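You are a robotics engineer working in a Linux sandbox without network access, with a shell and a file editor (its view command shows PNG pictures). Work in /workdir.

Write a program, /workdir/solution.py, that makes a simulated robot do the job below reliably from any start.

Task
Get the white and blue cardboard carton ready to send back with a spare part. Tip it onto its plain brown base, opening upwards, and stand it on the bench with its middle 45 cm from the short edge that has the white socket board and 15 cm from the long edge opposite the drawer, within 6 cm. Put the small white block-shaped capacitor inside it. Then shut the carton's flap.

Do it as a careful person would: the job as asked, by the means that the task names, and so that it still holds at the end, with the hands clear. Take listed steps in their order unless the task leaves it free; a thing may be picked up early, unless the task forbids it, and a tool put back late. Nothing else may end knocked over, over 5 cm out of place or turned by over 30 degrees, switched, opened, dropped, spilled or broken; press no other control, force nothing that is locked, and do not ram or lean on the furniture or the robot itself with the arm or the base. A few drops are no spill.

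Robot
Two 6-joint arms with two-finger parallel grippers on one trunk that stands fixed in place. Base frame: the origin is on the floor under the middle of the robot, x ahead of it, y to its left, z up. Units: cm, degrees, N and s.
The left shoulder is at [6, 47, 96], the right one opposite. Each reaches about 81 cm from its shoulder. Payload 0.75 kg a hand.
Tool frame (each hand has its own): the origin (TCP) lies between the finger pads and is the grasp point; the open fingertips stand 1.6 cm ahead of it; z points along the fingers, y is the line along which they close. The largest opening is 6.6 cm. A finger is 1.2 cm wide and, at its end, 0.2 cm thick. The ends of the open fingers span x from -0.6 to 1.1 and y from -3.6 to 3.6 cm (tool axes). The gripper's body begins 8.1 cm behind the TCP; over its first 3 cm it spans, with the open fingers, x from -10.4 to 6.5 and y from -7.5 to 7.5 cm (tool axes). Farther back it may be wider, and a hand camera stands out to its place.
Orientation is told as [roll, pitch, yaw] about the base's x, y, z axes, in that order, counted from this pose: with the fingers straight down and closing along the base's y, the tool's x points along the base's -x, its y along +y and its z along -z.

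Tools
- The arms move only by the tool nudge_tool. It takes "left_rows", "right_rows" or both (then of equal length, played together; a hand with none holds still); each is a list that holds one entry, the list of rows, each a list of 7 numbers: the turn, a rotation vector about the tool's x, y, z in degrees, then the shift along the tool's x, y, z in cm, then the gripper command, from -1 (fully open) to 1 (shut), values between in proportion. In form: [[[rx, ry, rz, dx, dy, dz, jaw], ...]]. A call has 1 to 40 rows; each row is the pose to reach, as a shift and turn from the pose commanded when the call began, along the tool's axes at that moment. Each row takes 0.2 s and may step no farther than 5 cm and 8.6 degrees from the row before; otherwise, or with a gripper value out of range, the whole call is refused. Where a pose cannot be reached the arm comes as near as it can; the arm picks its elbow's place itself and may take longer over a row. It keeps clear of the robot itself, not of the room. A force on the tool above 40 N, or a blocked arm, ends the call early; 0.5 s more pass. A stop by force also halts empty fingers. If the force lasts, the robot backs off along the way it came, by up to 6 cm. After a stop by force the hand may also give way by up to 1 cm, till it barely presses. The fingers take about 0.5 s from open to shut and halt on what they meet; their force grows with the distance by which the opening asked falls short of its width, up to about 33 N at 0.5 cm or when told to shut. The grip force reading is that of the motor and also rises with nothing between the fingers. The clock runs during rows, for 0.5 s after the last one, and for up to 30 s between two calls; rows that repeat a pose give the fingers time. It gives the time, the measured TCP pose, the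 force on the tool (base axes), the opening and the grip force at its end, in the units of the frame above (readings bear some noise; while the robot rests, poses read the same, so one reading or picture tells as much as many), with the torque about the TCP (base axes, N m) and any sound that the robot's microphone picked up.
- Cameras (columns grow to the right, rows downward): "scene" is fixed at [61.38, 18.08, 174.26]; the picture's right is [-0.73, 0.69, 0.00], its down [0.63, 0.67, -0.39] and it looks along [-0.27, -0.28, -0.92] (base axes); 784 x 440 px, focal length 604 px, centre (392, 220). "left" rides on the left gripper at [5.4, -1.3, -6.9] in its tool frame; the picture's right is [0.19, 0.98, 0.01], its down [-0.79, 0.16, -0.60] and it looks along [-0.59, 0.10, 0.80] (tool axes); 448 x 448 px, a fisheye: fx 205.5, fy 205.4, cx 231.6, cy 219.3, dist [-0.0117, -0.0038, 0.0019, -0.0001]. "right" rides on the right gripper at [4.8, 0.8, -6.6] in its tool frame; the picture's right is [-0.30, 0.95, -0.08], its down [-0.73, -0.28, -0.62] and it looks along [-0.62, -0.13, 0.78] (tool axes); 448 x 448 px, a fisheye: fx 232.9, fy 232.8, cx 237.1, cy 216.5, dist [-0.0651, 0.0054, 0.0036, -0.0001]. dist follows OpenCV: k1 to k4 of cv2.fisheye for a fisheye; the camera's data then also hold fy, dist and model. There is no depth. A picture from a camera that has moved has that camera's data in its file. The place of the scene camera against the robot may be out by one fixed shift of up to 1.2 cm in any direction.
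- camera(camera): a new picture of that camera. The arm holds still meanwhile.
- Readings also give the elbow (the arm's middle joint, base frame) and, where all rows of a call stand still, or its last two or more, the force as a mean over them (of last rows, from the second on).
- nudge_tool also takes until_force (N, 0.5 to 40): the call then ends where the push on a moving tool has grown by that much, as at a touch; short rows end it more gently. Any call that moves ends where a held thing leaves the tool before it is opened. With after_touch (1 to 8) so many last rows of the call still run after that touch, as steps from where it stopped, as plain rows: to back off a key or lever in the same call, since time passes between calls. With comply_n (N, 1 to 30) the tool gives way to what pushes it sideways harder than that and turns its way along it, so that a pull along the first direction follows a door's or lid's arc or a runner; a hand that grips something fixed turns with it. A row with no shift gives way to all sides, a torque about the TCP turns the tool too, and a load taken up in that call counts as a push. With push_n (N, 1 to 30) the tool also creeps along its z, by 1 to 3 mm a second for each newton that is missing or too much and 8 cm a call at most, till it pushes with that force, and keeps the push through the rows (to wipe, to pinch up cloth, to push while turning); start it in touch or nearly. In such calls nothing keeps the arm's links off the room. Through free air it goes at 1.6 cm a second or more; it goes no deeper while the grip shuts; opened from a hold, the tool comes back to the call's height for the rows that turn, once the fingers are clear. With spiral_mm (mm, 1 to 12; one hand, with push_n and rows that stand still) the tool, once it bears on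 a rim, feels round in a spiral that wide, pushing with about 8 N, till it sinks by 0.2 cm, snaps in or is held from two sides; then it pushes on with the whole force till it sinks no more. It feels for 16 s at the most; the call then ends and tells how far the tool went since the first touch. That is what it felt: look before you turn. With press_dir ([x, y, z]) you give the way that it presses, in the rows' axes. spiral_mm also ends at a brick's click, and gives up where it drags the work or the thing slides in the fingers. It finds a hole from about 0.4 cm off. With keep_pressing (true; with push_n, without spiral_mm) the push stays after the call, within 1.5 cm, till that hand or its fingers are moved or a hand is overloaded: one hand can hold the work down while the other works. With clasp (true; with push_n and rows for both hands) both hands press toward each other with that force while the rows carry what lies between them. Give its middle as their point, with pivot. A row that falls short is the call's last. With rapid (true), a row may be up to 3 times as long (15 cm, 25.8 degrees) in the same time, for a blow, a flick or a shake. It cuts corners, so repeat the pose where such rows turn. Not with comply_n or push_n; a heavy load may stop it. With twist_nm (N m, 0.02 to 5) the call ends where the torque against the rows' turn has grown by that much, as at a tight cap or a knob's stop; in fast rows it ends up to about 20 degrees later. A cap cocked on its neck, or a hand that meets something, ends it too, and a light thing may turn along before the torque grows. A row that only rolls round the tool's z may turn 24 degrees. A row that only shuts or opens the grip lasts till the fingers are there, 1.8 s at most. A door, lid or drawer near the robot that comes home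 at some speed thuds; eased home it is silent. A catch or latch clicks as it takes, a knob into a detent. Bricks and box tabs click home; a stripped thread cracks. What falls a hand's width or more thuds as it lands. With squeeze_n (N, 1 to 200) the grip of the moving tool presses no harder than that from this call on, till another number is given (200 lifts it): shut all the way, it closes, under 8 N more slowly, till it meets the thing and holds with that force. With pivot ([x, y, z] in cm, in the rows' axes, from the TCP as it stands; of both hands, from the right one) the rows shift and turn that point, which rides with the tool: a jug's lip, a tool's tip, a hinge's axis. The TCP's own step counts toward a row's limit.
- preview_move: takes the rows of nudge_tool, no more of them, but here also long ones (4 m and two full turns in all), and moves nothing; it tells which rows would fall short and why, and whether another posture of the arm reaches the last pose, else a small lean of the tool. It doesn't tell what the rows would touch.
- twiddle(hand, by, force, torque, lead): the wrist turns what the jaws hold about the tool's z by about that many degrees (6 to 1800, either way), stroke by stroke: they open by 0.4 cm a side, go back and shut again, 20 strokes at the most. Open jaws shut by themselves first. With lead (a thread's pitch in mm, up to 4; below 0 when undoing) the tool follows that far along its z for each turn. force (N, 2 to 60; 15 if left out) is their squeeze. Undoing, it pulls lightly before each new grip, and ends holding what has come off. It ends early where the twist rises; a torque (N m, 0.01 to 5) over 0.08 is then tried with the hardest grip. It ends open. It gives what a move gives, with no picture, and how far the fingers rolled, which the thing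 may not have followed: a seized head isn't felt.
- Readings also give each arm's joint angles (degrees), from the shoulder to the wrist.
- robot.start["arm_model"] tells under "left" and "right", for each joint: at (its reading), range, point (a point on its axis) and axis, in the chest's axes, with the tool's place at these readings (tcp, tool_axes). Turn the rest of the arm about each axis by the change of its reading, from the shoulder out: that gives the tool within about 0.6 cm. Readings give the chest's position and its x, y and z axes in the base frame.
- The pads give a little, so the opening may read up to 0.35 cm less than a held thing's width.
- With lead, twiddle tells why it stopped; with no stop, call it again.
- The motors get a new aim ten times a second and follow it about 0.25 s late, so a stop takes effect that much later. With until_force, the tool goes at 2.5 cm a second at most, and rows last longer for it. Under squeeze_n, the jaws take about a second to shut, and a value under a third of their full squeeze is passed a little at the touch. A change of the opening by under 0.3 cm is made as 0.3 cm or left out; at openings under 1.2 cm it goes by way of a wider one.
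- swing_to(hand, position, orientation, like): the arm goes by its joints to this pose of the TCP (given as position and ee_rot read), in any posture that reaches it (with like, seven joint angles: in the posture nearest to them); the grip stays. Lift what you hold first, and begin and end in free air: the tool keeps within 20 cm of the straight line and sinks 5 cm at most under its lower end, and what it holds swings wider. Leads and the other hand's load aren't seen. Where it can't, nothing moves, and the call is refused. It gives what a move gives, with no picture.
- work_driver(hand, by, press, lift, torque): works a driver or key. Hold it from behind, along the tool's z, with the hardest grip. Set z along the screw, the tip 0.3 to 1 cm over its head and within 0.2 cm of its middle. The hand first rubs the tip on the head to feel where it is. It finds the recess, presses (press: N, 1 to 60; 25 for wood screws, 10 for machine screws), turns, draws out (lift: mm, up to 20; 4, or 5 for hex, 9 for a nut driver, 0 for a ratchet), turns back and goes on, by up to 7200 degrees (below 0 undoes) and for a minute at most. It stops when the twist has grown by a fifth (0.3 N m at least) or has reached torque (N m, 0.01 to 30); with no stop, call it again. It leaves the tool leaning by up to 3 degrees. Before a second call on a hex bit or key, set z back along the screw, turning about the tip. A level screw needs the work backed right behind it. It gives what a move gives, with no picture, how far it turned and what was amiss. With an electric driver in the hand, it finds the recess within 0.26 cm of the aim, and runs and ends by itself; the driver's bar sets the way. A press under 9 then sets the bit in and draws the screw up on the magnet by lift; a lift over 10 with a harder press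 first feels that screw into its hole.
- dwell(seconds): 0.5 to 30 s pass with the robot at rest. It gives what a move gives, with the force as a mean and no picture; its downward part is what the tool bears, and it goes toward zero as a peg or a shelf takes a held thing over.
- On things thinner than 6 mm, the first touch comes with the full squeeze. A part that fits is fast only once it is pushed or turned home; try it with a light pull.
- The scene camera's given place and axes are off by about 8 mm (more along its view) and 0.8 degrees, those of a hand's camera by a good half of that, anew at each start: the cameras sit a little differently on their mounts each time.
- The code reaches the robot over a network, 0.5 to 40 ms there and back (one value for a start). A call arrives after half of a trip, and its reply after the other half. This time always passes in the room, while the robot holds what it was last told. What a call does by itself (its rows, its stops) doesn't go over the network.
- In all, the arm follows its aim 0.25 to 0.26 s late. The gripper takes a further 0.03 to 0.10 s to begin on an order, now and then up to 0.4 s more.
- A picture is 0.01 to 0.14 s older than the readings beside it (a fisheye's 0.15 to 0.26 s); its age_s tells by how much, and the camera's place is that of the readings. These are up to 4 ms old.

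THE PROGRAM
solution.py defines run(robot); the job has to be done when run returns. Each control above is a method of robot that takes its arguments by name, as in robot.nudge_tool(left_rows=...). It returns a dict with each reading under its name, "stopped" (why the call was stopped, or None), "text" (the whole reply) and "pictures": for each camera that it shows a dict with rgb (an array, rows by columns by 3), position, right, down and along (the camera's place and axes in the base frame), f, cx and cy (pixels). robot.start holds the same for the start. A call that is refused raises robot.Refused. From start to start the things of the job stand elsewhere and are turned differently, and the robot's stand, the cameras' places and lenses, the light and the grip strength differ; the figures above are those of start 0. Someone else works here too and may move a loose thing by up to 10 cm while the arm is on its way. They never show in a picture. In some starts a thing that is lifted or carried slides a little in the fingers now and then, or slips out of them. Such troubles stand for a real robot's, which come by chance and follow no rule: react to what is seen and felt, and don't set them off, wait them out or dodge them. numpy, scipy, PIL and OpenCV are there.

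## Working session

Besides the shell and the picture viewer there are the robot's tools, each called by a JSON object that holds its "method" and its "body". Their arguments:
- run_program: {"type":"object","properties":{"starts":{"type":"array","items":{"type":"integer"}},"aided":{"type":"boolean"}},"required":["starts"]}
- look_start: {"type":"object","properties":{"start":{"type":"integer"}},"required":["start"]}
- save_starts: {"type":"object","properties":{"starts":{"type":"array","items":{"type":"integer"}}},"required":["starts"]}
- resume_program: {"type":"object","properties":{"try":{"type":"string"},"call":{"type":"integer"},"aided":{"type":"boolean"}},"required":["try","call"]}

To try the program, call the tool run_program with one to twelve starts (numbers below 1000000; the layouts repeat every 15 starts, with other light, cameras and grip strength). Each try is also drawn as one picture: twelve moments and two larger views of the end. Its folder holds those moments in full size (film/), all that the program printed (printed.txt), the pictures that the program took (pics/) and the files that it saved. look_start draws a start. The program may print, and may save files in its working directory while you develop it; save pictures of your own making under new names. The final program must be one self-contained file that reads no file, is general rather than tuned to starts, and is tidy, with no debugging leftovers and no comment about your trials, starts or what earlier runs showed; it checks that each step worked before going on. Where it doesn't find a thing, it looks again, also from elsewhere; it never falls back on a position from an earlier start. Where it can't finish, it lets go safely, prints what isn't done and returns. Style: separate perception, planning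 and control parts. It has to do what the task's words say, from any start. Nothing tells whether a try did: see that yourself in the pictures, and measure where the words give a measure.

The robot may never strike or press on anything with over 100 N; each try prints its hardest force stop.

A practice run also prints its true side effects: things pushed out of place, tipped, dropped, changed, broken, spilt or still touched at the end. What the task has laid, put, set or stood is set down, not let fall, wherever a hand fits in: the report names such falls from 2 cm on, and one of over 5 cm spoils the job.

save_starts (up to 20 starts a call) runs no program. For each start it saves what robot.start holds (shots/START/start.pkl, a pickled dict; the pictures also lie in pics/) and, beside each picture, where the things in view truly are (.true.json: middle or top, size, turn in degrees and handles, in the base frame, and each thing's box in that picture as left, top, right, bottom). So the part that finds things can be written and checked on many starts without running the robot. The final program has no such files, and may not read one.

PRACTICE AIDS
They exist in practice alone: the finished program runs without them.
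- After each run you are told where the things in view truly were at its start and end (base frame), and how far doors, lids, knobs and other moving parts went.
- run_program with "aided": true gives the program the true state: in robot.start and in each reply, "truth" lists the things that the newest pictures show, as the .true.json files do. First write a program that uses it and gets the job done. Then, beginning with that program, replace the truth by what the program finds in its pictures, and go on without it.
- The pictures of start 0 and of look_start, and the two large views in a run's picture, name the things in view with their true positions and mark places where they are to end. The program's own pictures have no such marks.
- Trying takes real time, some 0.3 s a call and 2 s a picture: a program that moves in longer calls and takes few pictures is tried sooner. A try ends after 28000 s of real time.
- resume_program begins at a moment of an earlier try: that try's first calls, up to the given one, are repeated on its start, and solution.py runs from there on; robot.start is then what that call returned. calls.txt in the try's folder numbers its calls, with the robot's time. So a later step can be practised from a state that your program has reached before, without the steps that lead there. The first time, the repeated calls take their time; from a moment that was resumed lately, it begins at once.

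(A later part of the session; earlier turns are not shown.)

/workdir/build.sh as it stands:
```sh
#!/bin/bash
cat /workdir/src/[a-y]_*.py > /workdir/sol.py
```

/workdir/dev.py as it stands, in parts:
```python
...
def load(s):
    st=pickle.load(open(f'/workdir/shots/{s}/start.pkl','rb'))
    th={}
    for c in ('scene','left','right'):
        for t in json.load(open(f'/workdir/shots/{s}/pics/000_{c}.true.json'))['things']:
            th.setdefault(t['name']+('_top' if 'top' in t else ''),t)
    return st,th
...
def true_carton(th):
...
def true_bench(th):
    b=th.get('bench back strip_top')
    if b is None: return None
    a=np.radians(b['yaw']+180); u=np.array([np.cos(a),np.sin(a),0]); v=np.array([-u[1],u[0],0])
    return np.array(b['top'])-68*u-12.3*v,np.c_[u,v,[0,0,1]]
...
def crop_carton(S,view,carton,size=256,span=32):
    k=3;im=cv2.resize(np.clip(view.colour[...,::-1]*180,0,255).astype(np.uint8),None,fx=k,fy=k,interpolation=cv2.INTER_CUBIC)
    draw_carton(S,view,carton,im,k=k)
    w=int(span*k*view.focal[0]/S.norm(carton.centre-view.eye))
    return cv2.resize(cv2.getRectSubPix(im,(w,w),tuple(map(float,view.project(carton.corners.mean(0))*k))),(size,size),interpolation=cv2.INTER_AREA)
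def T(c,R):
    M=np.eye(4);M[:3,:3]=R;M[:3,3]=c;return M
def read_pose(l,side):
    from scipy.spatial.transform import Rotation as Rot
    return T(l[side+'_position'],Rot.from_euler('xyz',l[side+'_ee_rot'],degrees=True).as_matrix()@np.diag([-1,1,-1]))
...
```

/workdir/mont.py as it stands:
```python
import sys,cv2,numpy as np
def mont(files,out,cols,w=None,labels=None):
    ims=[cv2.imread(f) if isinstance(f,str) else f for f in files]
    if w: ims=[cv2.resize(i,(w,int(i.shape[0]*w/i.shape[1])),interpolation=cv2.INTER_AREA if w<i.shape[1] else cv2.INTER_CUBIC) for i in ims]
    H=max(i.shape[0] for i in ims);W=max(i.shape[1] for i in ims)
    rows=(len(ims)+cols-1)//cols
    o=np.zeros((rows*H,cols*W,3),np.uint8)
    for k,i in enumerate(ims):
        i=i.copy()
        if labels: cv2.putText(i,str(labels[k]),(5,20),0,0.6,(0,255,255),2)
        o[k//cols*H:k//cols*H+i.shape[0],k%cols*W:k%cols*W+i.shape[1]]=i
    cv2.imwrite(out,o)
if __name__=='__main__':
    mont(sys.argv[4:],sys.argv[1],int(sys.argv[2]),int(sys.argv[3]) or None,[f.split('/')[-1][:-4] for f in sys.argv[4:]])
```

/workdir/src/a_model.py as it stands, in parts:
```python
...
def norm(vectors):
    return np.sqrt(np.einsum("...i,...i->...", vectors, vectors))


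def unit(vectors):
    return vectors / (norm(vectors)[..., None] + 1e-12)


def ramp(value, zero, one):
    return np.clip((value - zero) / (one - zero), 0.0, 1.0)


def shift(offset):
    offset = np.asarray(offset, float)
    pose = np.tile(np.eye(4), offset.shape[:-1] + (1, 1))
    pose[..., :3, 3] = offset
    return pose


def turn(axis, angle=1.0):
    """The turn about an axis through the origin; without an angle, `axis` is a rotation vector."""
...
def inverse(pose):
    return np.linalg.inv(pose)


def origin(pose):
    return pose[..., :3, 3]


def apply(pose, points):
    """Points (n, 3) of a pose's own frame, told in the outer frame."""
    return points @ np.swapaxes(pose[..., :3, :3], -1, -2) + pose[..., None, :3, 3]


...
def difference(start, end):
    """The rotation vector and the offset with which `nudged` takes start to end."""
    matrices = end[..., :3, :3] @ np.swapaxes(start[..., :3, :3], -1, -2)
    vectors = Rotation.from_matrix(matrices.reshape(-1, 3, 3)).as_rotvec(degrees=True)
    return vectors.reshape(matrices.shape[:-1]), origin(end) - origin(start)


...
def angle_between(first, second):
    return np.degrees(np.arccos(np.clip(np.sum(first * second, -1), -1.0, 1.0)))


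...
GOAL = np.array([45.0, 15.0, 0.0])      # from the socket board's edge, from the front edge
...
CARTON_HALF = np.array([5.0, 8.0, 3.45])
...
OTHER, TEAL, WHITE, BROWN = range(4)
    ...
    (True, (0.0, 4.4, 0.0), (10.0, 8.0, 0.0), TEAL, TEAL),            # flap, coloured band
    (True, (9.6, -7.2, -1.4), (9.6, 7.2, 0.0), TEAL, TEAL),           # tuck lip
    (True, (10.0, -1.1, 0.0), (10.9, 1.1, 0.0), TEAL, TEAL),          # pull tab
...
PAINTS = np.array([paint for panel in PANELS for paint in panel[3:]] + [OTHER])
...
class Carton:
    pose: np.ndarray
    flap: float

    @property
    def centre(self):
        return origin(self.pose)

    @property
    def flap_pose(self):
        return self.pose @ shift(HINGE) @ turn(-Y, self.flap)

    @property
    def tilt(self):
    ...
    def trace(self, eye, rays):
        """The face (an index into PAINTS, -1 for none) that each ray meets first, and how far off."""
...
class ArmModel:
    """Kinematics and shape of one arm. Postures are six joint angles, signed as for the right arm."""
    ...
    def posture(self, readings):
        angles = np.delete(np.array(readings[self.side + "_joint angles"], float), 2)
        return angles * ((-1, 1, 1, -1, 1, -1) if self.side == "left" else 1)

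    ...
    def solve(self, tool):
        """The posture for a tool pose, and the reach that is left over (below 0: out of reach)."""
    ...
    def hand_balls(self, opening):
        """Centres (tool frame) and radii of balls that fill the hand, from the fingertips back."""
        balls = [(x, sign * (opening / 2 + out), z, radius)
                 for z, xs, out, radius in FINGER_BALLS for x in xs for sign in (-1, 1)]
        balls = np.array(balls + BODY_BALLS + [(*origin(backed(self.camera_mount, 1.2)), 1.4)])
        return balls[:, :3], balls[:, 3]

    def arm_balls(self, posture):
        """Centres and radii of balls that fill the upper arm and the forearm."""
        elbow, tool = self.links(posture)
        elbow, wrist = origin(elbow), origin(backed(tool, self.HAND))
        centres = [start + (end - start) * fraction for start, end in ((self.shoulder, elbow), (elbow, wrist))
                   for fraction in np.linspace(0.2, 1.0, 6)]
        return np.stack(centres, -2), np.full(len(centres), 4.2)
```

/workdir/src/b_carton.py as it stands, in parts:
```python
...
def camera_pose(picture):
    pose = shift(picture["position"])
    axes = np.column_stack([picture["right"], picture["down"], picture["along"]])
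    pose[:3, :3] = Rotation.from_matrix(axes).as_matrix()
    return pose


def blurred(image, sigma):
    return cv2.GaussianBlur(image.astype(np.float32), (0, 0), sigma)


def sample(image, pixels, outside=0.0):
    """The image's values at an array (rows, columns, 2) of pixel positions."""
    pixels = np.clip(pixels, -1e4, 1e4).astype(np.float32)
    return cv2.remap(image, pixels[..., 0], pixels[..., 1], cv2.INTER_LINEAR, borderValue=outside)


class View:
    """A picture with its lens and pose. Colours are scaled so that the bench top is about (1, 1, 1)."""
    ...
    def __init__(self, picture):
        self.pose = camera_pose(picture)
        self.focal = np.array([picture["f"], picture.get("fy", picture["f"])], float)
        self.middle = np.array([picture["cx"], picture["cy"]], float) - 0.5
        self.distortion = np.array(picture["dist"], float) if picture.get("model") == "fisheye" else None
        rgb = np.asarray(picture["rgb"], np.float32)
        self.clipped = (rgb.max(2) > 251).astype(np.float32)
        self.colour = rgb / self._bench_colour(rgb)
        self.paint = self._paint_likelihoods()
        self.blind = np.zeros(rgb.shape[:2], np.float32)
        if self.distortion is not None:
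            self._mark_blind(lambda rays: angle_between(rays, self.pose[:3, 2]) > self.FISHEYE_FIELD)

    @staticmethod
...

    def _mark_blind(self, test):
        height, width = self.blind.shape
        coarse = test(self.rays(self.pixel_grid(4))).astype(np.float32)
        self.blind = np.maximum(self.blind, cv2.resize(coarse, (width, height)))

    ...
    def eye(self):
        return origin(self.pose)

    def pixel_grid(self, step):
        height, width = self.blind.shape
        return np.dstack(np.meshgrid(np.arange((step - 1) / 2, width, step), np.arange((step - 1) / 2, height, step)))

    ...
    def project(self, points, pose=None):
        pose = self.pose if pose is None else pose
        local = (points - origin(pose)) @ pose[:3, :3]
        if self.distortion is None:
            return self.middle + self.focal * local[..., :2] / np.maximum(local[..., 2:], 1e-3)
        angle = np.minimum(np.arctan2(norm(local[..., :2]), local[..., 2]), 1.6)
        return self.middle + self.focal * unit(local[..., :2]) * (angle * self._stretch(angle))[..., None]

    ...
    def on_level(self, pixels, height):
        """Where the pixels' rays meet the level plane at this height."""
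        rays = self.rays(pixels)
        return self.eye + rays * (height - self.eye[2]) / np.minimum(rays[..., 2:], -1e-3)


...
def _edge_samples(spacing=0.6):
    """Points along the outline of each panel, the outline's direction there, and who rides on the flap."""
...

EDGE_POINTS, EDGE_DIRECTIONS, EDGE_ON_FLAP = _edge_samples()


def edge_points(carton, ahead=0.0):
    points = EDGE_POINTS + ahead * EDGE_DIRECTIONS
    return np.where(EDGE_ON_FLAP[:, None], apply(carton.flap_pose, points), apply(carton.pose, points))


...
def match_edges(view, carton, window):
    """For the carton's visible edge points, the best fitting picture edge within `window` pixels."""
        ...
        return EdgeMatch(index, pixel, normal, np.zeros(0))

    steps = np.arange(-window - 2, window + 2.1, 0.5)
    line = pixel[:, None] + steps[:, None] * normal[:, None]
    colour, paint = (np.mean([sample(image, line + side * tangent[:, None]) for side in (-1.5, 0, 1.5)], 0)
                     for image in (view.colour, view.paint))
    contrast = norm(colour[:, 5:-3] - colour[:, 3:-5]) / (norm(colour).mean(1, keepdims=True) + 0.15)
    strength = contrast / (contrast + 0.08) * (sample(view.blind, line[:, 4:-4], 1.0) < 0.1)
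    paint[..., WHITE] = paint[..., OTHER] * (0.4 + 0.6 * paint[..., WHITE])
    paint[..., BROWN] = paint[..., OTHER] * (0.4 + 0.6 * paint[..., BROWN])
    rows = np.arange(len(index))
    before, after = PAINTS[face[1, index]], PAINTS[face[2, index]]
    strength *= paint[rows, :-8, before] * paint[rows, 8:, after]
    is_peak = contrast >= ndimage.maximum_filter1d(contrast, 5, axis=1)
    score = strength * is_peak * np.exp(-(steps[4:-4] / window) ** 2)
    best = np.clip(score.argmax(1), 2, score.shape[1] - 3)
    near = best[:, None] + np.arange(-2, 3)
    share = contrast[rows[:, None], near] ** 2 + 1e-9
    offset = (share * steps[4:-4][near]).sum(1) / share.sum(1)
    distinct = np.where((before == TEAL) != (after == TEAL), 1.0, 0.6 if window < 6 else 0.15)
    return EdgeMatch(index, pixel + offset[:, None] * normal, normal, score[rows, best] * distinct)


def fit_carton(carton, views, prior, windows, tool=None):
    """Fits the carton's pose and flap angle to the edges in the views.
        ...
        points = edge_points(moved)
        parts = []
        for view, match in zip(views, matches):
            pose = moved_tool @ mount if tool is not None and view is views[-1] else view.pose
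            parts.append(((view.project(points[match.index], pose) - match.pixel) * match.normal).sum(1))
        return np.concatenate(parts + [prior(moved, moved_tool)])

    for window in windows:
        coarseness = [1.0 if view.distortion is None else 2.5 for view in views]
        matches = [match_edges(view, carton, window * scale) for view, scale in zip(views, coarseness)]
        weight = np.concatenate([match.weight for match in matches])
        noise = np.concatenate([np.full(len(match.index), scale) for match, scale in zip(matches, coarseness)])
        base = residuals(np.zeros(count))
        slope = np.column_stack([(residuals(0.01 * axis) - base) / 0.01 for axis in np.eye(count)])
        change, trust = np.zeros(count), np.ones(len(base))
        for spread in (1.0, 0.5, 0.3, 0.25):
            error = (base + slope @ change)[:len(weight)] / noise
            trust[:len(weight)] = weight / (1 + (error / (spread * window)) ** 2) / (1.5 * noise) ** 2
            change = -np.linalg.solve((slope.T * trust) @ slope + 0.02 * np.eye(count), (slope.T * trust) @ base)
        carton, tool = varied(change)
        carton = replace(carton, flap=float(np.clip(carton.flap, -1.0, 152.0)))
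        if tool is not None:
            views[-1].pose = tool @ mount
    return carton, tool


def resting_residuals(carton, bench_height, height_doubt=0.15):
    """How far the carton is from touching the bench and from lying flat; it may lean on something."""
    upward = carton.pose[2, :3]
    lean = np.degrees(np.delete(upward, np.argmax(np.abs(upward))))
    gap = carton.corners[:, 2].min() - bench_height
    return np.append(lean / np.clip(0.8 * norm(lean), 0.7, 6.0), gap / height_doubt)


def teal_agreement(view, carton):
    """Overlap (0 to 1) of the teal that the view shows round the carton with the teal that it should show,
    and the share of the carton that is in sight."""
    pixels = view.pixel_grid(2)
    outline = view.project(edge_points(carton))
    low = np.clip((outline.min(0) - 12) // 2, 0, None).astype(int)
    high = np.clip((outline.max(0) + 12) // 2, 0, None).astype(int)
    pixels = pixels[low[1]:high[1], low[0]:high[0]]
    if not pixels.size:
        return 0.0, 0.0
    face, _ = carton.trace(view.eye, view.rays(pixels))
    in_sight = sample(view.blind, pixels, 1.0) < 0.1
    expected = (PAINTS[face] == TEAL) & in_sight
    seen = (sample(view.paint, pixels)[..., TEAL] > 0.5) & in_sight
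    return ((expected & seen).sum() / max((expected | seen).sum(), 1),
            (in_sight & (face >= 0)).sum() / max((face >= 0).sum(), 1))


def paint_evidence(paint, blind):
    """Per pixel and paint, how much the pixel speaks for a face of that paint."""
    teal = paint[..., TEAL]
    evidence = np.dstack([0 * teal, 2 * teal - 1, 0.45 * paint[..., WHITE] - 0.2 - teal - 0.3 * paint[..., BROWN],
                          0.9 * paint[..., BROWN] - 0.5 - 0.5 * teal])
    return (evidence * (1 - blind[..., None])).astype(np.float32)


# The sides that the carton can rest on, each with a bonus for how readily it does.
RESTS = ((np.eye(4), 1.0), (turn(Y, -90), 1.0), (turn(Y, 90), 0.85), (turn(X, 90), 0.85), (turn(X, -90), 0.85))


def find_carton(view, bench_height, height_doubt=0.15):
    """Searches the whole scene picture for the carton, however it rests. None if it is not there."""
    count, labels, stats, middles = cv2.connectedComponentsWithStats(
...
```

View /workdir/v/a.png

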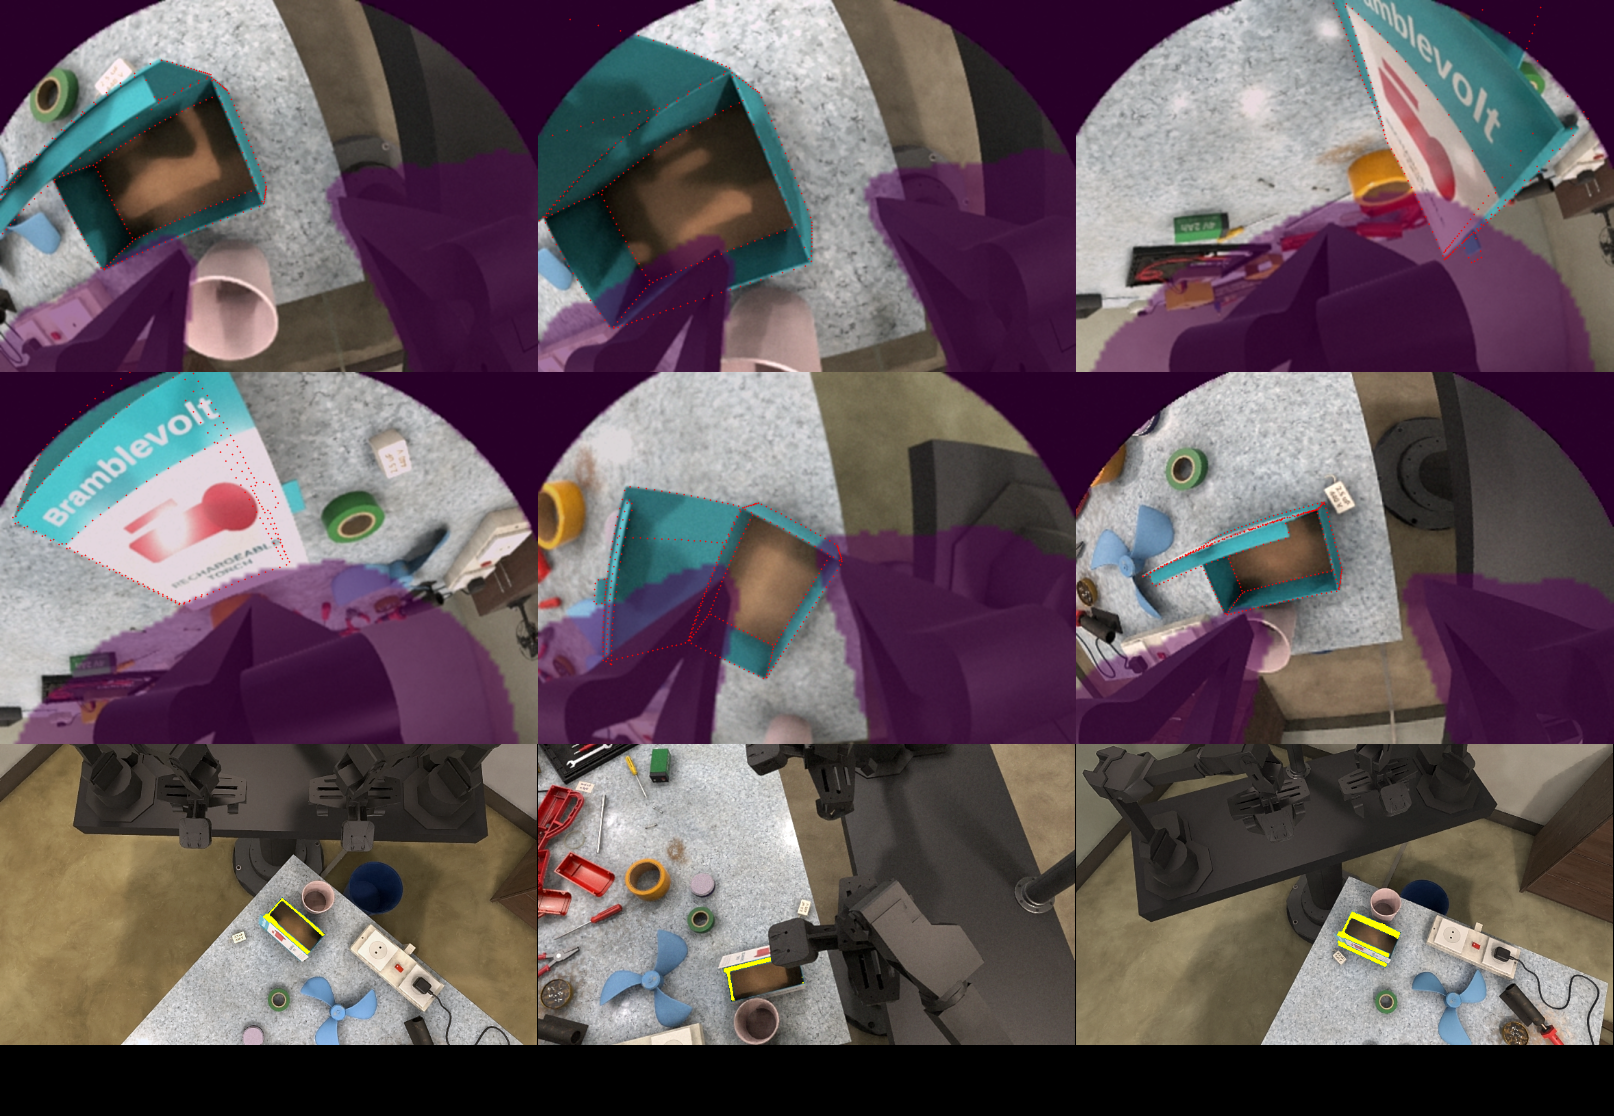

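```bash
cd /workdir; python3 - <<'E'
import re
p='src/b_carton.py';s=open(p).read()
def rep(a,b):
    global s
    assert s.count(a)==1,a
    s=s.replace(a,b)
rep('''            self._mark_blind(lambda rays: angle_between(rays, self.pose[:3, 2]) > self.FISHEYE_FIELD)
''','''            self.blind = self._mask(lambda rays: angle_between(rays, self.pose[:3, 2]) > self.FISHEYE_FIELD)
''')
a=s.index('    def _mark_blind');b=s.index('    @property\n    def eye')
s=s[:a]+'''    def _mask(self, test):
        return cv2.resize(test(self.rays(self.pixel_grid(4))).astype(np.float32), self.blind.shape[::-1])

    def hide_behind(self, centres, radii, doubt):
        """Marks as blind what the robot covers; it fills these balls, give or take `doubt`."""
        offsets = centres - self.eye
        apart = norm(offsets) > radii + doubt
        offsets, radii = offsets[apart], radii[apart]

        def covered(margin):
            graze = np.sqrt(norm(offsets) ** 2 - np.maximum(radii + margin, 0) ** 2)
            return self._mask(lambda rays: (rays @ offsets.T > graze).any(-1))

        dark = (blurred(self.colour, 1.0).max(2) < 0.6) & (self.paint[..., TEAL] < 0.5)
        dark = cv2.dilate(dark.astype(np.float32), np.ones((7, 7), np.uint8))
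        self.blind = np.maximum.reduce([self.blind, covered(-doubt), covered(doubt) * dark])

'''+s[b:]
rep('''    paint[..., WHITE] = paint[..., OTHER] * (0.4 + 0.6 * paint[..., WHITE])
    paint[..., BROWN] = paint[..., OTHER] * (0.4 + 0.6 * paint[..., BROWN])
    rows = np.arange(len(index))
    before, after = PAINTS[face[1, index]], PAINTS[face[2, index]]
''','''    rows = np.arange(len(index))
    before, after = PAINTS[face[1, index]], PAINTS[face[2, index]]
    lightness = colour.min(2)
    white = ramp(lightness / (lightness.max(1, keepdims=True) + 0.01), 0.8, 0.95)
    paint[..., WHITE] = paint[..., OTHER] * (0.3 + 0.7 * white)
    paint[..., BROWN] = paint[..., OTHER] * (0.4 + 0.6 * paint[..., BROWN])
    paint[..., OTHER] *= 1 - 0.6 * white * ((before == WHITE) | (after == WHITE))[:, None]
''')
rep('''    score = strength * is_peak * np.exp(-(steps[4:-4] / window) ** 2)
''','''    # Neighbours along one edge vouch for each other, which speckles and print cannot do.
    neighbours = EDGE_NEIGHBOURS[np.ix_(index, index)]
    backing = neighbours @ ndimage.maximum_filter1d(strength, 3, axis=1) / neighbours.sum(1, keepdims=True)
    score = is_peak * strength * backing * np.exp(-(steps[4:-4] / window) ** 2)
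''')
rep('''EDGE_POINTS, EDGE_DIRECTIONS, EDGE_ON_FLAP = _edge_samples()
''','''EDGE_POINTS, EDGE_DIRECTIONS, EDGE_ON_FLAP = _edge_samples()
EDGE_NEIGHBOURS = ((norm(EDGE_POINTS[:, None] - EDGE_POINTS) < 2.0) & (EDGE_ON_FLAP[:, None] == EDGE_ON_FLAP)
                   & (norm(np.cross(EDGE_POINTS[:, None] - EDGE_POINTS, EDGE_DIRECTIONS)) < 0.01))
''')
rep("/ (1.5 * noise) ** 2","/ (1.1 * noise) ** 2")
a=s.index('def resting_residuals')
s=s[:a]+'''def resting_residuals(carton, bench_height, height_doubt=0.15):
    """How far the carton is from touching the bench and from lying flat; it may lean on something."""
    upward = carton.pose[2, :3]
    lean = np.degrees(np.delete(upward, np.argmax(np.abs(upward))))
    body, flap = carton.corners[:8, 2].min(), carton.corners[8:, 2].min()
    return np.r_[lean / np.clip(0.9 * norm(lean), 0.7, 8.0), (min(body, flap) - bench_height) / height_doubt,
                 max(body - flap, 0.0) / 0.3]


def paint_evidence(view, pixels):
    """Per pixel and paint, how much the pixel speaks for a face of that paint."""
    _, teal, white, brown = cv2.split(sample(view.paint, pixels))
    evidence = np.dstack([0 * teal, 1.8 * teal - 0.8, 0.45 * white - 0.2 - 0.5 * teal - 0.2 * brown,
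                          0.9 * brown - 0.5 - 0.5 * teal])
    return evidence * (1 - sample(view.blind, pixels, 1.0)[..., None])


def paint_layers(carton, eye, rays):
    """Per ray and paint, 1 where the carton shows that paint."""
    return np.eye(4, dtype=np.float32)[PAINTS[carton.trace(eye, rays)[0]]]


def best_slide(evidence, layers):
    """The score of the best place of the layers within the larger evidence, and its shift from the middle."""
    scores = cv2.matchTemplate(evidence[..., 1:], layers[..., 1:], cv2.TM_CCORR)
    _, score, _, at = cv2.minMaxLoc(scores)
    return score, np.array(at) - (np.array(scores.shape[::-1]) - 1) / 2


def agreement(view, carton):
    """How well (0 to 1) the teal in and round the carton is where it should be, and the share of the
    carton's visible edges that is in sight."""
    points = edge_points(carton)
    points = points[carton.trace(view.eye, unit(points - view.eye))[1] > norm(points - view.eye) - 0.2]
    outline = view.project(points)
    in_sight = np.mean(sample(view.blind, outline[None], 1.0) < 0.1)
    if in_sight == 0:
        return 0.0, 0.0
    low, high = (np.maximum(end, 0).astype(int) for end in (outline.min(0) - 8, outline.max(0) + 8))
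    pixels = view.pixel_grid(1)[low[1]:high[1], low[0]:high[0]]
    clear = sample(view.blind, pixels, 1.0) < 0.1
    expected = clear & (PAINTS[carton.trace(view.eye, view.rays(pixels))[0]] == TEAL)
    seen = clear & (sample(view.paint, pixels)[..., TEAL] > 0.4)
    matched = (expected & ndimage.binary_dilation(seen)).sum() + (seen & ndimage.binary_dilation(expected)).sum()
    return matched / max(expected.sum() + seen.sum(), 1), in_sight


def turn_onto_carton(view, carton):
    """The small turn about the camera's eye that best lays the expected carton over the seen one."""
    step, play = 4, 12
    pixels = view.pixel_grid(step)
    evidence = np.pad(paint_evidence(view, pixels), ((play, play), (play, play), (0, 0)))
    layers = paint_layers(carton, view.eye, view.rays(pixels))
    shown = (layers[..., OTHER] == 0) & (sample(view.blind, pixels, 1.0) < 0.1)
    if not shown.any():
        return np.eye(4)
    expected = pixels[shown].mean(0)
    seen = expected + step * best_slide(evidence, layers)[1]
    return shift(view.eye) @ turn(np.degrees(np.cross(view.rays(seen), view.rays(expected)))) @ shift(-view.eye)


# The sides that the carton can rest on, each with a weight for how readily it does.
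RESTS = ((np.eye(4), 1.0), (turn(Y, -90), 1.0), (turn(Y, 90), 0.85), (turn(X, 90), 0.85), (turn(X, -90), 0.85))


def find_carton(view, bench_height, height_doubt=0.15):
    """Searches a whole picture for the carton, however it rests. None if it is not there."""
    teal = view.paint[..., TEAL] * (1 - view.blind) > 0.8
    count, labels, _, middles = cv2.connectedComponentsWithStats(
        cv2.dilate(teal.astype(np.uint8), np.ones((7, 7), np.uint8)))
    mass = ndimage.sum_labels(teal, labels, np.arange(1, count))
    for blob in np.argsort(-mass)[:3]:
        seed = view.on_level(middles[1 + blob], bench_height + 5.0)
        carton = _carton_near(view, seed, bench_height, height_doubt)
        match, in_sight = agreement(view, carton)
        if match > 0.6 and in_sight > 0.5:
            return carton
    return None


def _carton_near(view, seed, bench_height, height_doubt):
    def level_grid(cell, reach):
        steps = np.arange(-reach, reach + 1) * cell
        return seed + steps[None, :, None] * X + steps[:, None, None] * Y

    cell, reach, play = 0.8, 22, 13
    evidence = paint_evidence(view, view.project(level_grid(cell, reach + play)))
    rays = unit(level_grid(cell, reach) - view.eye)
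    guesses = []
    for (rest, weight), yaw in product(RESTS, range(0, 360, 12)):
        pose = turn(Z, yaw) @ rest
        pose = shift([*seed[:2], bench_height + np.abs(pose[2, :3]) @ CARTON_HALF]) @ pose
        options = []
        for flap in (0, 30, 60, 75, 90, 105, 120, 145):
            if Carton(pose, flap).corners[:, 2].min() > bench_height - 0.5:
                score, slide = best_slide(evidence, paint_layers(Carton(pose, flap), view.eye, rays))
                options.append((score * weight, weight, Carton(shift([*slide * cell, 0]) @ pose, flap)))
        guesses.append(max(options, key=lambda option: option[0]))
    guesses.sort(key=lambda guess: -guess[0])

    grid = level_grid(0.3, 75)
    evidence, rays = paint_evidence(view, view.project(grid)), unit(grid - view.eye)
    pixels_per_cm = view.focal[0] / norm(seed - view.eye) / view.coarseness
    windows = np.maximum(np.array([2.0, 1.6, 1.2, 1.0, 0.8, 0.6, 0.4]) * pixels_per_cm, 2.0)

    def refined(weight, carton):
        carton, _ = fit_carton(carton, [view], lambda c, _: resting_residuals(c, bench_height, height_doubt), windows)
        score = ((evidence * paint_layers(carton, view.eye, rays)).sum()
                 + 4 * match_edges(view, carton, 2.0).weight.sum())
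        return weight * score, weight, carton

    best = max((refined(*guess[1:]) for guess in guesses[:8]), key=lambda result: result[0])
    for sign, (axis, flap) in product((-1, 1), ((X + Z, 0), (Y, 0), (Y, 12), (0 * Y, 12))):
        trial = Carton(best[2].pose @ turn(axis, 7 * sign), max(best[2].flap + sign * flap, 0))
        best = max(best, refined(best[1], trial), key=lambda result: result[0])
    return best[2]
'''
rep('''        coarseness = [1.0 if view.distortion is None else 2.5 for view in views]
        matches = [match_edges(view, carton, window * scale) for view, scale in zip(views, coarseness)]
''','''        matches = [match_edges(view, carton, window * view.coarseness) for view in views]
''')
rep("np.full(len(match.index), scale) for match, scale in zip(matches, coarseness)","np.full(len(match.index), view.coarseness) for match, view in zip(matches, views)")
rep('''        rgb = np.asarray(picture["rgb"], np.float32)
''','''        self.coarseness = 1.0 if self.distortion is None else 2.5     # close-ups show the model's flaws larger
        rgb = np.asarray(picture["rgb"], np.float32)
''')
open(p,'w').write(s)
p='src/a_model.py';s=open(p).read()
rep("(9.6, -7.2, -1.4), (9.6, 7.2, 0.0)","(9.6, -7.2, -1.5), (9.6, 7.2, 0.0)")
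open(p,'w').write(s)
E
cat > ed.py <<'E'
class F:
    def __init__(s,n):
        import glob
        s.p=glob.glob(f'/workdir/src/{n}_*.py')[0];s.s=open(s.p).read()
    def rep(s,a,b,n=1):
        assert s.s.count(a)==n,(s.s.count(a),a)
        s.s=s.s.replace(a,b);s.save();return s
    def between(s,a,b,new):
        i=s.s.index(a);j=s.s.index(b,i+1) if b else len(s.s)
        s.s=s.s[:i]+new+s.s[j:];s.save();return s
    def save(s): open(s.p,'w').write(s.s)
E
cat > src/c_bench.py <<'E'


# ======================================================================================
# Perception: the bench and what stands on it
# ======================================================================================

def plan_grid(frame, low, high, cell, height=0.0):
    """Points (rows along y, columns along x) of a level rectangle of a frame."""
    xs, ys = (np.arange(low[axis], high[axis] + cell / 2, cell) for axis in (0, 1))
    local = xs[None, :, None] * X + ys[:, None, None] * Y + height * Z
    return local @ frame[:3, :3].T + origin(frame)


def tints(colour):
    """Lightness, warmth (red over blue) and greenness of scaled colours."""
    red, green, blue = np.moveaxis(colour, -1, 0)
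    lightness = (red + green + blue) / 3
    return lightness, (red - blue) / (lightness + 0.05), (green - (red + blue) / 2) / (lightness + 0.05)


def disc(radius):
    return cv2.getStructuringElement(cv2.MORPH_ELLIPSE, (2 * radius + 1, 2 * radius + 1))


def opened(mask, radius):
    return cv2.morphologyEx(mask.astype(np.uint8), cv2.MORPH_OPEN, disc(radius)) > 0


def closed(mask, radius):
    return cv2.morphologyEx(mask.astype(np.uint8), cv2.MORPH_CLOSE, disc(radius)) > 0


def grown(mask, radius):
    return cv2.dilate(mask.astype(np.uint8), disc(radius)) > 0


def bare_top(view):
    """Per pixel, how much it looks like the bench's pale grey top."""
    lightness, warmth, greenness = tints(blurred(view.colour, 0.8))
    grey = np.maximum(ramp(np.hypot(warmth, 1.5 * greenness), 0.2, 0.1), view.clipped * (view.colour.min(2) > 0.9))
    return (ramp(lightness, 0.45, 0.7) * grey).astype(np.float32)


def find_bench(view, near):
    """The bench's frame: origin at the corner from which the goal is measured, x along the front edge,
    y along the socket board's edge. `near` is a point on its top. None if those edges are not in sight."""
    cell = 0.5
    grid = plan_grid(shift(near), (-60, -60), (60, 60), cell)
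    pixels = view.project(grid)
    bare = bare_top(view)
    in_sight = ~grown(sample(view.blind, pixels, 1.0) > 0.1, 3) & (norm(grid - near) < 58)
    patches, count = ndimage.label(closed(opened(blurred(sample(bare, pixels), 1.0) > 0.5, 2), 4))
    if not count:
        return None
    nearness = ndimage.sum_labels(norm(grid - near) < 30, patches, np.arange(1, count + 1))
    top = patches == 1 + nearness.argmax()
    border = top & grown(~top, 1)
    spread, rim = grid[border], grid[border & in_sight]

    def edge(heading):
        """The top's outermost straight edge with this inward direction: its offset and the rim points on it."""
        inward = turn(Z, heading)[:3, 0]
        outermost = (spread @ inward).min()
        return max(((offset, rim[np.abs(rim @ inward - offset) < 0.6]) for offset in outermost + np.arange(0.3, 5, 0.5)),
                   key=lambda option: len(option[1]))

    edges = [edge(heading) for heading in range(360)]
    length = np.array([len(points) for _, points in edges]) * cell
    first = np.argmax(length.reshape(4, 90).sum(0))
    corners = []
    for heading in range(first, 360, 90):
        second = (heading + 90) % 360
        if min(length[heading], length[second]) > 8:
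            frame = turn(Z, heading) @ shift([edges[heading][0], edges[second][0], near[2]])
            corners.append(_sharpen_corner(view, bare, frame))
    return min(corners, default=None,
               key=lambda frame: norm(origin(frame) - near) - 100 * _socket_board_share(view, frame))


def _sharpen_corner(view, bare, frame):
    """Fits the frame's two axes to the steps in lightness along the bench's edges."""
    lightness = tints(view.colour)[0]
    for window in (1.5, 0.8):
        rows, offsets = [], []
        for axis in (0, 1):
            along, across = np.arange(1.0, 60.0, 0.5), np.arange(-window - 1, window + 1.01, 0.1)
            points = origin(frame) + along[:, None, None] * frame[:3, axis] + across[:, None] * frame[:3, 1 - axis]
            pixels = view.project(points)
            step = np.gradient(blurred(sample(lightness, pixels) + sample(bare, pixels), 1.5), axis=1)[:, 10:-10]
            top = sample(bare, pixels)
            good = (top[:, -8:].mean(1) - top[:, :8].mean(1) > 0.6) & (sample(view.blind, pixels, 1.0).max(1) < 0.1)
            rows += [(axis, 1 - axis, (1 - 2 * axis) * np.radians(length)) for length in along[good]]
            offsets += list(across[10:-10][step.argmax(1)][good])
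        if len(rows) < 20:
            break
        rows, offsets, trust = np.array(rows), np.array(offsets), np.ones(len(rows))
        for _ in range(5):
            change = np.linalg.solve((rows.T * trust) @ rows + 0.01 * np.eye(3), (rows.T * trust) @ offsets)
            trust = 1 / (1 + ((rows @ change - offsets) / 0.15) ** 2)
        frame = frame @ shift([change[0], change[1], 0]) @ turn(Z, change[2])
    return frame


def _socket_board_share(view, frame):
    """How much of the strip along the frame's y edge is the socket board's smooth cream white."""
    pixels = view.project(plan_grid(frame, (3, 15), (9, 65), 0.5, 3.0))
    lightness, warmth, _ = tints(sample(view.colour, pixels))
    return np.mean(opened((lightness > 1.0) & (warmth > 0.06) & (warmth < 0.3), 2))


class Clutter:
    """What stands on the bench besides the carton, as distances in the bench's plane."""

    LOW, HIGH, CELL = np.array([-25.0, -25.0]), np.array([95.0, 70.0]), 0.4
    CUP_RADIUS, CUP_HEIGHT = 4.5, 9.2
    SMALL_HEIGHT, LARGE_HEIGHT = 2.2, 5.5

    def __init__(self, bench):
        self.bench = bench
        self.grid = plan_grid(bench, self.LOW, self.HIGH, self.CELL, 1.0)
        self.local = plan_grid(np.eye(4), self.LOW, self.HIGH, self.CELL)
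        self.on_top = self.local[..., :2].min(2) > 0.8
        self.taken = np.zeros(self.on_top.shape, bool)
        self.unseen = self.on_top.copy()
        self.cup = None
        self.distances = {}

    def update(self, view, carton, only_unseen=False):
        pixels = view.project(self.grid)
        hidden = sample(view.blind, pixels, 1.0) > 0.1
        hidden |= carton.trace(view.eye, unit(self.grid - view.eye))[0] >= 0
        seen = self.on_top & ~grown(hidden, 2)
        lightness, warmth, greenness = tints(blurred(sample(view.colour, pixels), 1.0))
        glare = blurred(sample(view.clipped, pixels), 1.5) > 0.3
        coloured = np.hypot(warmth, 1.6 * greenness) > np.where(glare | (lightness < 0.8), 0.22, 0.11)
        if only_unseen:
            seen &= self.unseen & (norm(self.grid - view.eye) < 45)
        else:
            self._find_cup(view, carton)
        self.taken[seen] = opened(closed(seen & (coloured | (lightness < 0.3)), 3), 1)[seen]
        self.unseen &= ~seen
        self._measure()

    def _find_cup(self, view, carton):
        grid = self.grid + (self.CUP_HEIGHT - 1.0) * Z
        pixels = view.project(grid)
        lightness, warmth, greenness = tints(blurred(sample(view.colour, pixels), 1.0))
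        pink = (warmth > 0.08) & (warmth < 0.6) & (greenness < -0.2 * warmth) & (lightness > 0.2)
        unknown = (sample(view.blind, pixels, 1.0) > 0.1) | (carton.trace(view.eye, unit(grid - view.eye))[0] >= 0)
        kernel = disc(round(self.CUP_RADIUS / self.CELL)).astype(np.float32)
        score = cv2.filter2D(np.where(unknown, 0.3, pink * np.minimum(0.6 + lightness, 1.3)).astype(np.float32),
                             -1, kernel / kernel.sum())
        score *= (self.local[..., :2].min(2) > 2) & (norm(self.local - GOAL) < 50) & (self.local[..., 1] < 35)
        if score.max() > 0.6:
            self.cup = self.local[np.unravel_index(score.argmax(), score.shape)][:2]

    def _measure(self):
        taken = ndimage.binary_fill_holes(self.taken)
        if self.cup is not None:
            taken &= norm(self.local[..., :2] - self.cup) > self.CUP_RADIUS + 3.5
        patches, count = ndimage.label(opened(taken, 1))
        areas = np.bincount(patches.ravel(), minlength=count + 1) * self.CELL ** 2
        large = (patches > 0) & (areas[patches] > 75)
        for name, mask in (("small", patches > 0), ("large", large), ("unseen", self.unseen)):
            signed = ndimage.distance_transform_edt(~mask) - ndimage.distance_transform_edt(mask)
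            self.distances[name] = self.CELL * signed if mask.any() else np.full(mask.shape, 99.0)

    def plan_distance(self, name, points):
        """Distance, seen from above, of points from the small things, the large things or unseen ground."""
        index = np.rint((apply(inverse(self.bench), points)[..., :2] - self.LOW) / self.CELL).astype(int)
        rows, columns = self.taken.shape
        return self.distances[name][np.clip(index[..., 1], 0, rows - 1), np.clip(index[..., 0], 0, columns - 1)]

    def distance(self, points):
        """Distance of points from the things on the bench."""
        local = apply(inverse(self.bench), points)
        nearest = np.minimum(np.maximum(self.plan_distance("small", points), local[..., 2] - self.SMALL_HEIGHT),
                             np.maximum(self.plan_distance("large", points), local[..., 2] - self.LARGE_HEIGHT))
        if self.cup is not None:
            radius = self.CUP_RADIUS - ramp(local[..., 2], self.CUP_HEIGHT, 0.0)
            nearest = np.minimum(nearest, np.maximum(norm(local[..., :2] - self.cup) - radius,
                                                     local[..., 2] - self.CUP_HEIGHT))
        return nearest
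E
./build.sh
cat >> dev.py <<'E'
def models(S,st):
    return {side:S.ArmModel(side,np.array([6,47 if side=='left' else -47,96.]),S.inverse(read_pose(st,side))@S.camera_pose(st['pictures'][side])) for side in('left','right')}
def scene_view(S,st):
    v=S.View(st['pictures']['scene'])
    for side,m in models(S,st).items():
        b,r=m.hand_balls(6.6);a,ra=m.arm_balls(m.posture(st))
        v.hide_behind(np.r_[S.apply(read_pose(st,side),b),a],np.r_[r,ra],2.)
    return v
E
cat > t6.py <<'E'
import os;os.environ['OMP_NUM_THREADS']=os.environ['OPENBLAS_NUM_THREADS']='1'
from dev import *
import sol as S,time
from mont import mont
from multiprocessing import Pool
np.set_printoptions(precision=1,suppress=True,linewidth=200)
def one(s):
    st,th=load(s);c,R,f=true_carton(th);t=time.time()
    v=scene_view(S,st);k=S.find_carton(v,76,1.0)
    if k is None: return s,None,None,None
    r,d=S.difference(T(c,R),k.pose)
    return s,np.r_[r,d,k.flap-f,S.agreement(v,k)[0]*100,time.time()-t],crop_carton(S,v,k),(k.pose,k.flap)
if __name__=='__main__':
    res=Pool(2).map(one,range(100))
    pickle.dump({r[0]:r[3] for r in res},open('v/cartons.pkl','wb'))
    A=np.array([r[1] for r in res if r[1] is not None]);print('none',[r[0] for r in res if r[1] is None])
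    print('med',np.median(A,0),'mad',1.48*np.median(np.abs(A-np.median(A,0)),0),np.sort(A[:,7])[:8])
    res=[r for r in res if r[1] is not None]
    res.sort(key=lambda r:-max(np.abs(r[1][:3]).max(),abs(r[1][6])/3))
    for r in res[:8]:print(r[0],r[1])
    mont([r[2] for r in res[:8]],'v/a.png',4,None,[r[0] for r in res[:8]])
E
time python3 t6.py
cat > t8.py <<'E'
import os;os.environ['OMP_NUM_THREADS']=os.environ['OPENBLAS_NUM_THREADS']='1'
from dev import *
import sol as S,time
from mont import mont
from multiprocessing import Pool
np.set_printoptions(precision=2,suppress=True,linewidth=200)
K=pickle.load(open('v/cartons.pkl','rb'))
def one(s):
    st,th=load(s);c,R,f=true_carton(th);tb=true_bench(th)
    if K[s] is None or tb is None: return
    k=S.Carton(*K[s]);v=scene_view(S,st)
    b=S.find_bench(v,np.r_[k.centre[:2],k.corners[:,2].min()])
    if b is None: print(s,'no bench');return
    e=(S.inverse(b)@k.pose)[:2,3]-((c-tb[0])@tb[1])[:2]
    cl=S.Clutter(b);cl.update(v,k)
    ce=np.zeros(2)
    if cl.cup is None: print(s,'no cup')
    elif 'plastic cup' in th: ce=cl.cup-((th['plastic cup']['centre']-tb[0])@tb[1])[:2]
    im=S.sample(shown(v),v.project(cl.grid))
    for n,col in (('small',(0,255,255)),('large',(0,0,255)),('unseen',(255,0,0))): im[(cl.distances[n]>0)&(cl.distances[n]<.45)]=col
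    if cl.cup is not None: cv2.circle(im,tuple(((cl.cup-cl.LOW)/.4).astype(int).tolist()),11,(0,255,0))
    return s,np.r_[e,S.difference(T(*tb),b)[0][2],ce],im[50:175,50:245][::-1].copy()
if __name__=='__main__':
    res=[r for r in Pool(2).map(one,range(100)) if r]
    A=np.array([r[1] for r in res]);print(A.mean(0),A.std(0))
    for r in res:
        if np.abs(r[1]/[.7,.7,1.5,1,1]).max()>1:print(r[0],r[1])
    sel=[r for r in res if r[0] in (0,1,7,14,16,17,22,24,26,28,33,34,44,45,56,62,73,77,86,91)]
    mont([r[2] for r in sel],'v/b.png',5,300,[r[0] for r in sel])
E
time python3 t8.py
```

```text
none []
med [ 0.2 -0.1  0.1  0.1  0.3  0.8  0.3 99.6  2.2] mad [0.7 0.7 0.6 1.1 1.  0.8 1.9 0.6 0.1] [88.3 92.1 92.2 93.2 93.4 93.4 93.6 93.8]
65 [  1.7   7.4 179.3  11.7 -11.3   2.4  21.6  98.3   2.2]
50 [  10.3  -11.9 -179.1   -1.2  -16.4    0.3   12.4   97.2    2.1]
70 [-8.5 -1.  -0.9 -1.2 -0.2  0.1  7.8 95.6  2.1]
38 [-7.7  1.2  0.6 -0.8  0.3  0.9 11.2 95.7  2.2]
48 [-0.1  0.5  0.1 -0.8 -0.1  0.1 22.7 99.8  2.2]
78 [ 0.3  0.9 -0.3 -1.7  1.1  0.6 22.1 99.6  2.2]
36 [-0.4 -0.9  0.1  0.1  1.9  0.1 18.3 99.5  2.2]
13 [ 0.2 -0.  -0.1  0.  -0.4  0.1 16.3 99.7  2.4]
15 no cup
39 no cup
67 no bench
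70 no bench
74 no cup
7 no bench
8 no bench
32 no cup
60 no cup
81 no cup
86 no cup
87 no bench
[-0.86  0.4  -1.   -0.58  0.15] [2.71 1.39 9.22 1.48 0.37]
0 [-1.02 -0.19  0.58 -1.14 -0.44]
1 [-0.66  0.7   0.29  0.    0.  ]
2 [-0.92  0.33 -0.33 -0.73  0.78]
3 [-0.78  0.33  0.02 -0.52  0.1 ]
4 [-0.94  0.55  0.26 -0.7   0.58]
5 [-1.19  0.36  0.4  -0.66 -0.17]
9 [-1.02  0.25  0.52 -1.22  0.37]
10 [-0.99  0.23 -0.11  0.    0.  ]
11 [-1.   -0.33 -0.5  -0.4  -0.96]
12 [-1.21  0.32  0.05 -0.67  0.51]
13 [-1.38  0.12 -0.37 -1.03  0.03]
14 [-1.36  0.35  0.89 -1.13  0.48]
15 [-3.51 -0.2  -1.09  0.    0.  ]
16 [-11.67  13.57 -89.66   0.     0.  ]
17 [-1.03  0.29 -0.12 -1.13  0.38]
18 [-0.82  0.33  0.31 -0.92  0.5 ]
19 [-0.83  0.33 -0.03 -0.6   0.58]
20 [-1.5   0.36  0.25 -1.06  0.23]
21 [-1.01  0.17  0.43  0.    0.  ]
22 [-0.8   0.04 -0.1  -0.92  0.05]
23 [-0.95  0.46  0.38 -0.73  0.48]
25 [-1.01  0.12  1.12  0.    0.  ]
26 [-1.21 -0.25 -1.27 -0.8  -0.56]
27 [-1.04  0.33  0.08 -0.97  0.5 ]
28 [-1.14  0.04 -0.47 -1.33  0.42]
29 [-1.12  0.28 -0.7  -0.73  0.48]
30 [-0.87 -0.11 -0.36 -0.74 -0.44]
31 [-1.05  0.29  0.92 -1.09  0.18]
32 [-1.04  0.43  0.65  0.    0.  ]
33 [-0.86  0.44  0.15 -0.52  0.5 ]
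34 [-1.05  0.52  0.45 -0.7   0.98]
35 [-0.83  0.37  0.26 -0.66  0.23]
36 [-0.99  0.22  0.07  0.    0.  ]
37 [-1.03  0.13 -1.41 -0.92  0.15]
38 [-1.67  0.23  0.67 -1.5   0.4 ]
39 [-4.28  0.13 -0.29  0.    0.  ]
40 [-1.17  0.    0.19  0.    0.  ]
41 [-0.81 -0.19 -0.37 -0.8  -0.56]
42 [-1.15  0.6  -0.05 -0.67  0.51]
43 [-1.15 -0.05 -0.58 -1.33 -0.38]
44 [-2.95  0.51  0.14 -2.8   0.55]
45 [-0.79 -0.15 -0.76 -0.4  -0.36]
46 [-1.13  0.3   0.3  -0.99  0.17]
47 [-0.96  0.13  0.02 -1.13  0.38]
48 [-1.02  0.45  0.47 -0.92  0.5 ]
49 [-1.36  0.34  0.34 -0.7  -0.22]
50 [15.92  0.74 -2.75 12.93 -0.62]
51 [-1.3   0.22  0.08 -0.95 -0.14]
52 [-0.9   0.24 -1.99 -1.02  0.06]
53 [-0.83  0.53  0.53  0.    0.  ]
54 [-1.31  0.21  0.45 -1.22 -0.03]
55 [-0.97  0.07 -0.62  0.    0.  ]
56 [-1.11 -0.22  0.18 -1.2  -0.56]
57 [-1.04  0.58 -0.95 -0.67  0.51]
58 [-1.18  0.03  1.43 -1.43 -0.37]
59 [-0.97  0.67  0.3  -1.2   0.55]
60 [-2.94 -0.19 -0.59  0.    0.  ]
62 [-0.92  0.44 -0.23 -0.73  0.38]
63 [-0.95  0.42 -0.37 -0.92  0.5 ]
64 [-0.89  0.39  0.33 -1.1   0.58]
65 [15.27  1.14 -0.51 -1.06  0.63]
66 [-0.97  0.11  0.25 -0.55 -0.14]
68 [-1.08  0.19 -0.32 -0.66  0.01]
69 [-0.74  0.14  0.07 -0.82 -0.03]
71 [-1.42 -0.28 -0.73 -1.2  -0.56]
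72 [-0.93  0.51  0.88 -0.97  0.5 ]
73 [-1.19  0.02 -0.66 -1.03 -0.37]
74 [-1.07  0.48  0.76  0.    0.  ]
76 [-1.    0.37  0.03 -0.99  0.27]
77 [-1.03  0.25  0.76 -0.73 -0.02]
79 [-1.08  0.46  0.58 -1.1   0.58]
80 [-1.12  0.32 -0.41 -1.06  0.23]
81 [-1.26  0.22  0.35  0.    0.  ]
82 [-0.96  0.37 -1.24 -1.32  0.15]
83 [-1.58  0.44 -0.1  -1.1   0.5 ]
84 [-1.28  0.16 -1.21 -1.22 -0.03]
85 [-0.93  0.16  0.72  0.    0.  ]
86 [-0.93 -0.18 -0.66  0.    0.  ]
88 [-0.84  0.09 -1.13 -1.03  0.03]
89 [-0.48  0.75  0.95 -0.33  0.48]
90 [-0.89 -0.   -0.91  0.    0.  ]
91 [-1.15  0.27 -0.06 -0.99  0.57]
92 [-0.93  0.32  0.58 -0.73  0.38]
94 [-0.83  0.43  0.82 -0.7   0.58]
97 [-1.03  0.28  0.33 -0.92  0.15]
98 [-1.01  0.26  0.35 -1.06  0.41]
99 [-0.83  0.31 -0.3  -1.22  0.37]
real	1m56.067s
user	3m39.603s
sys	0m0.803s

real	0m11.423s
user	0m21.050s
sys	0m0.551s
```

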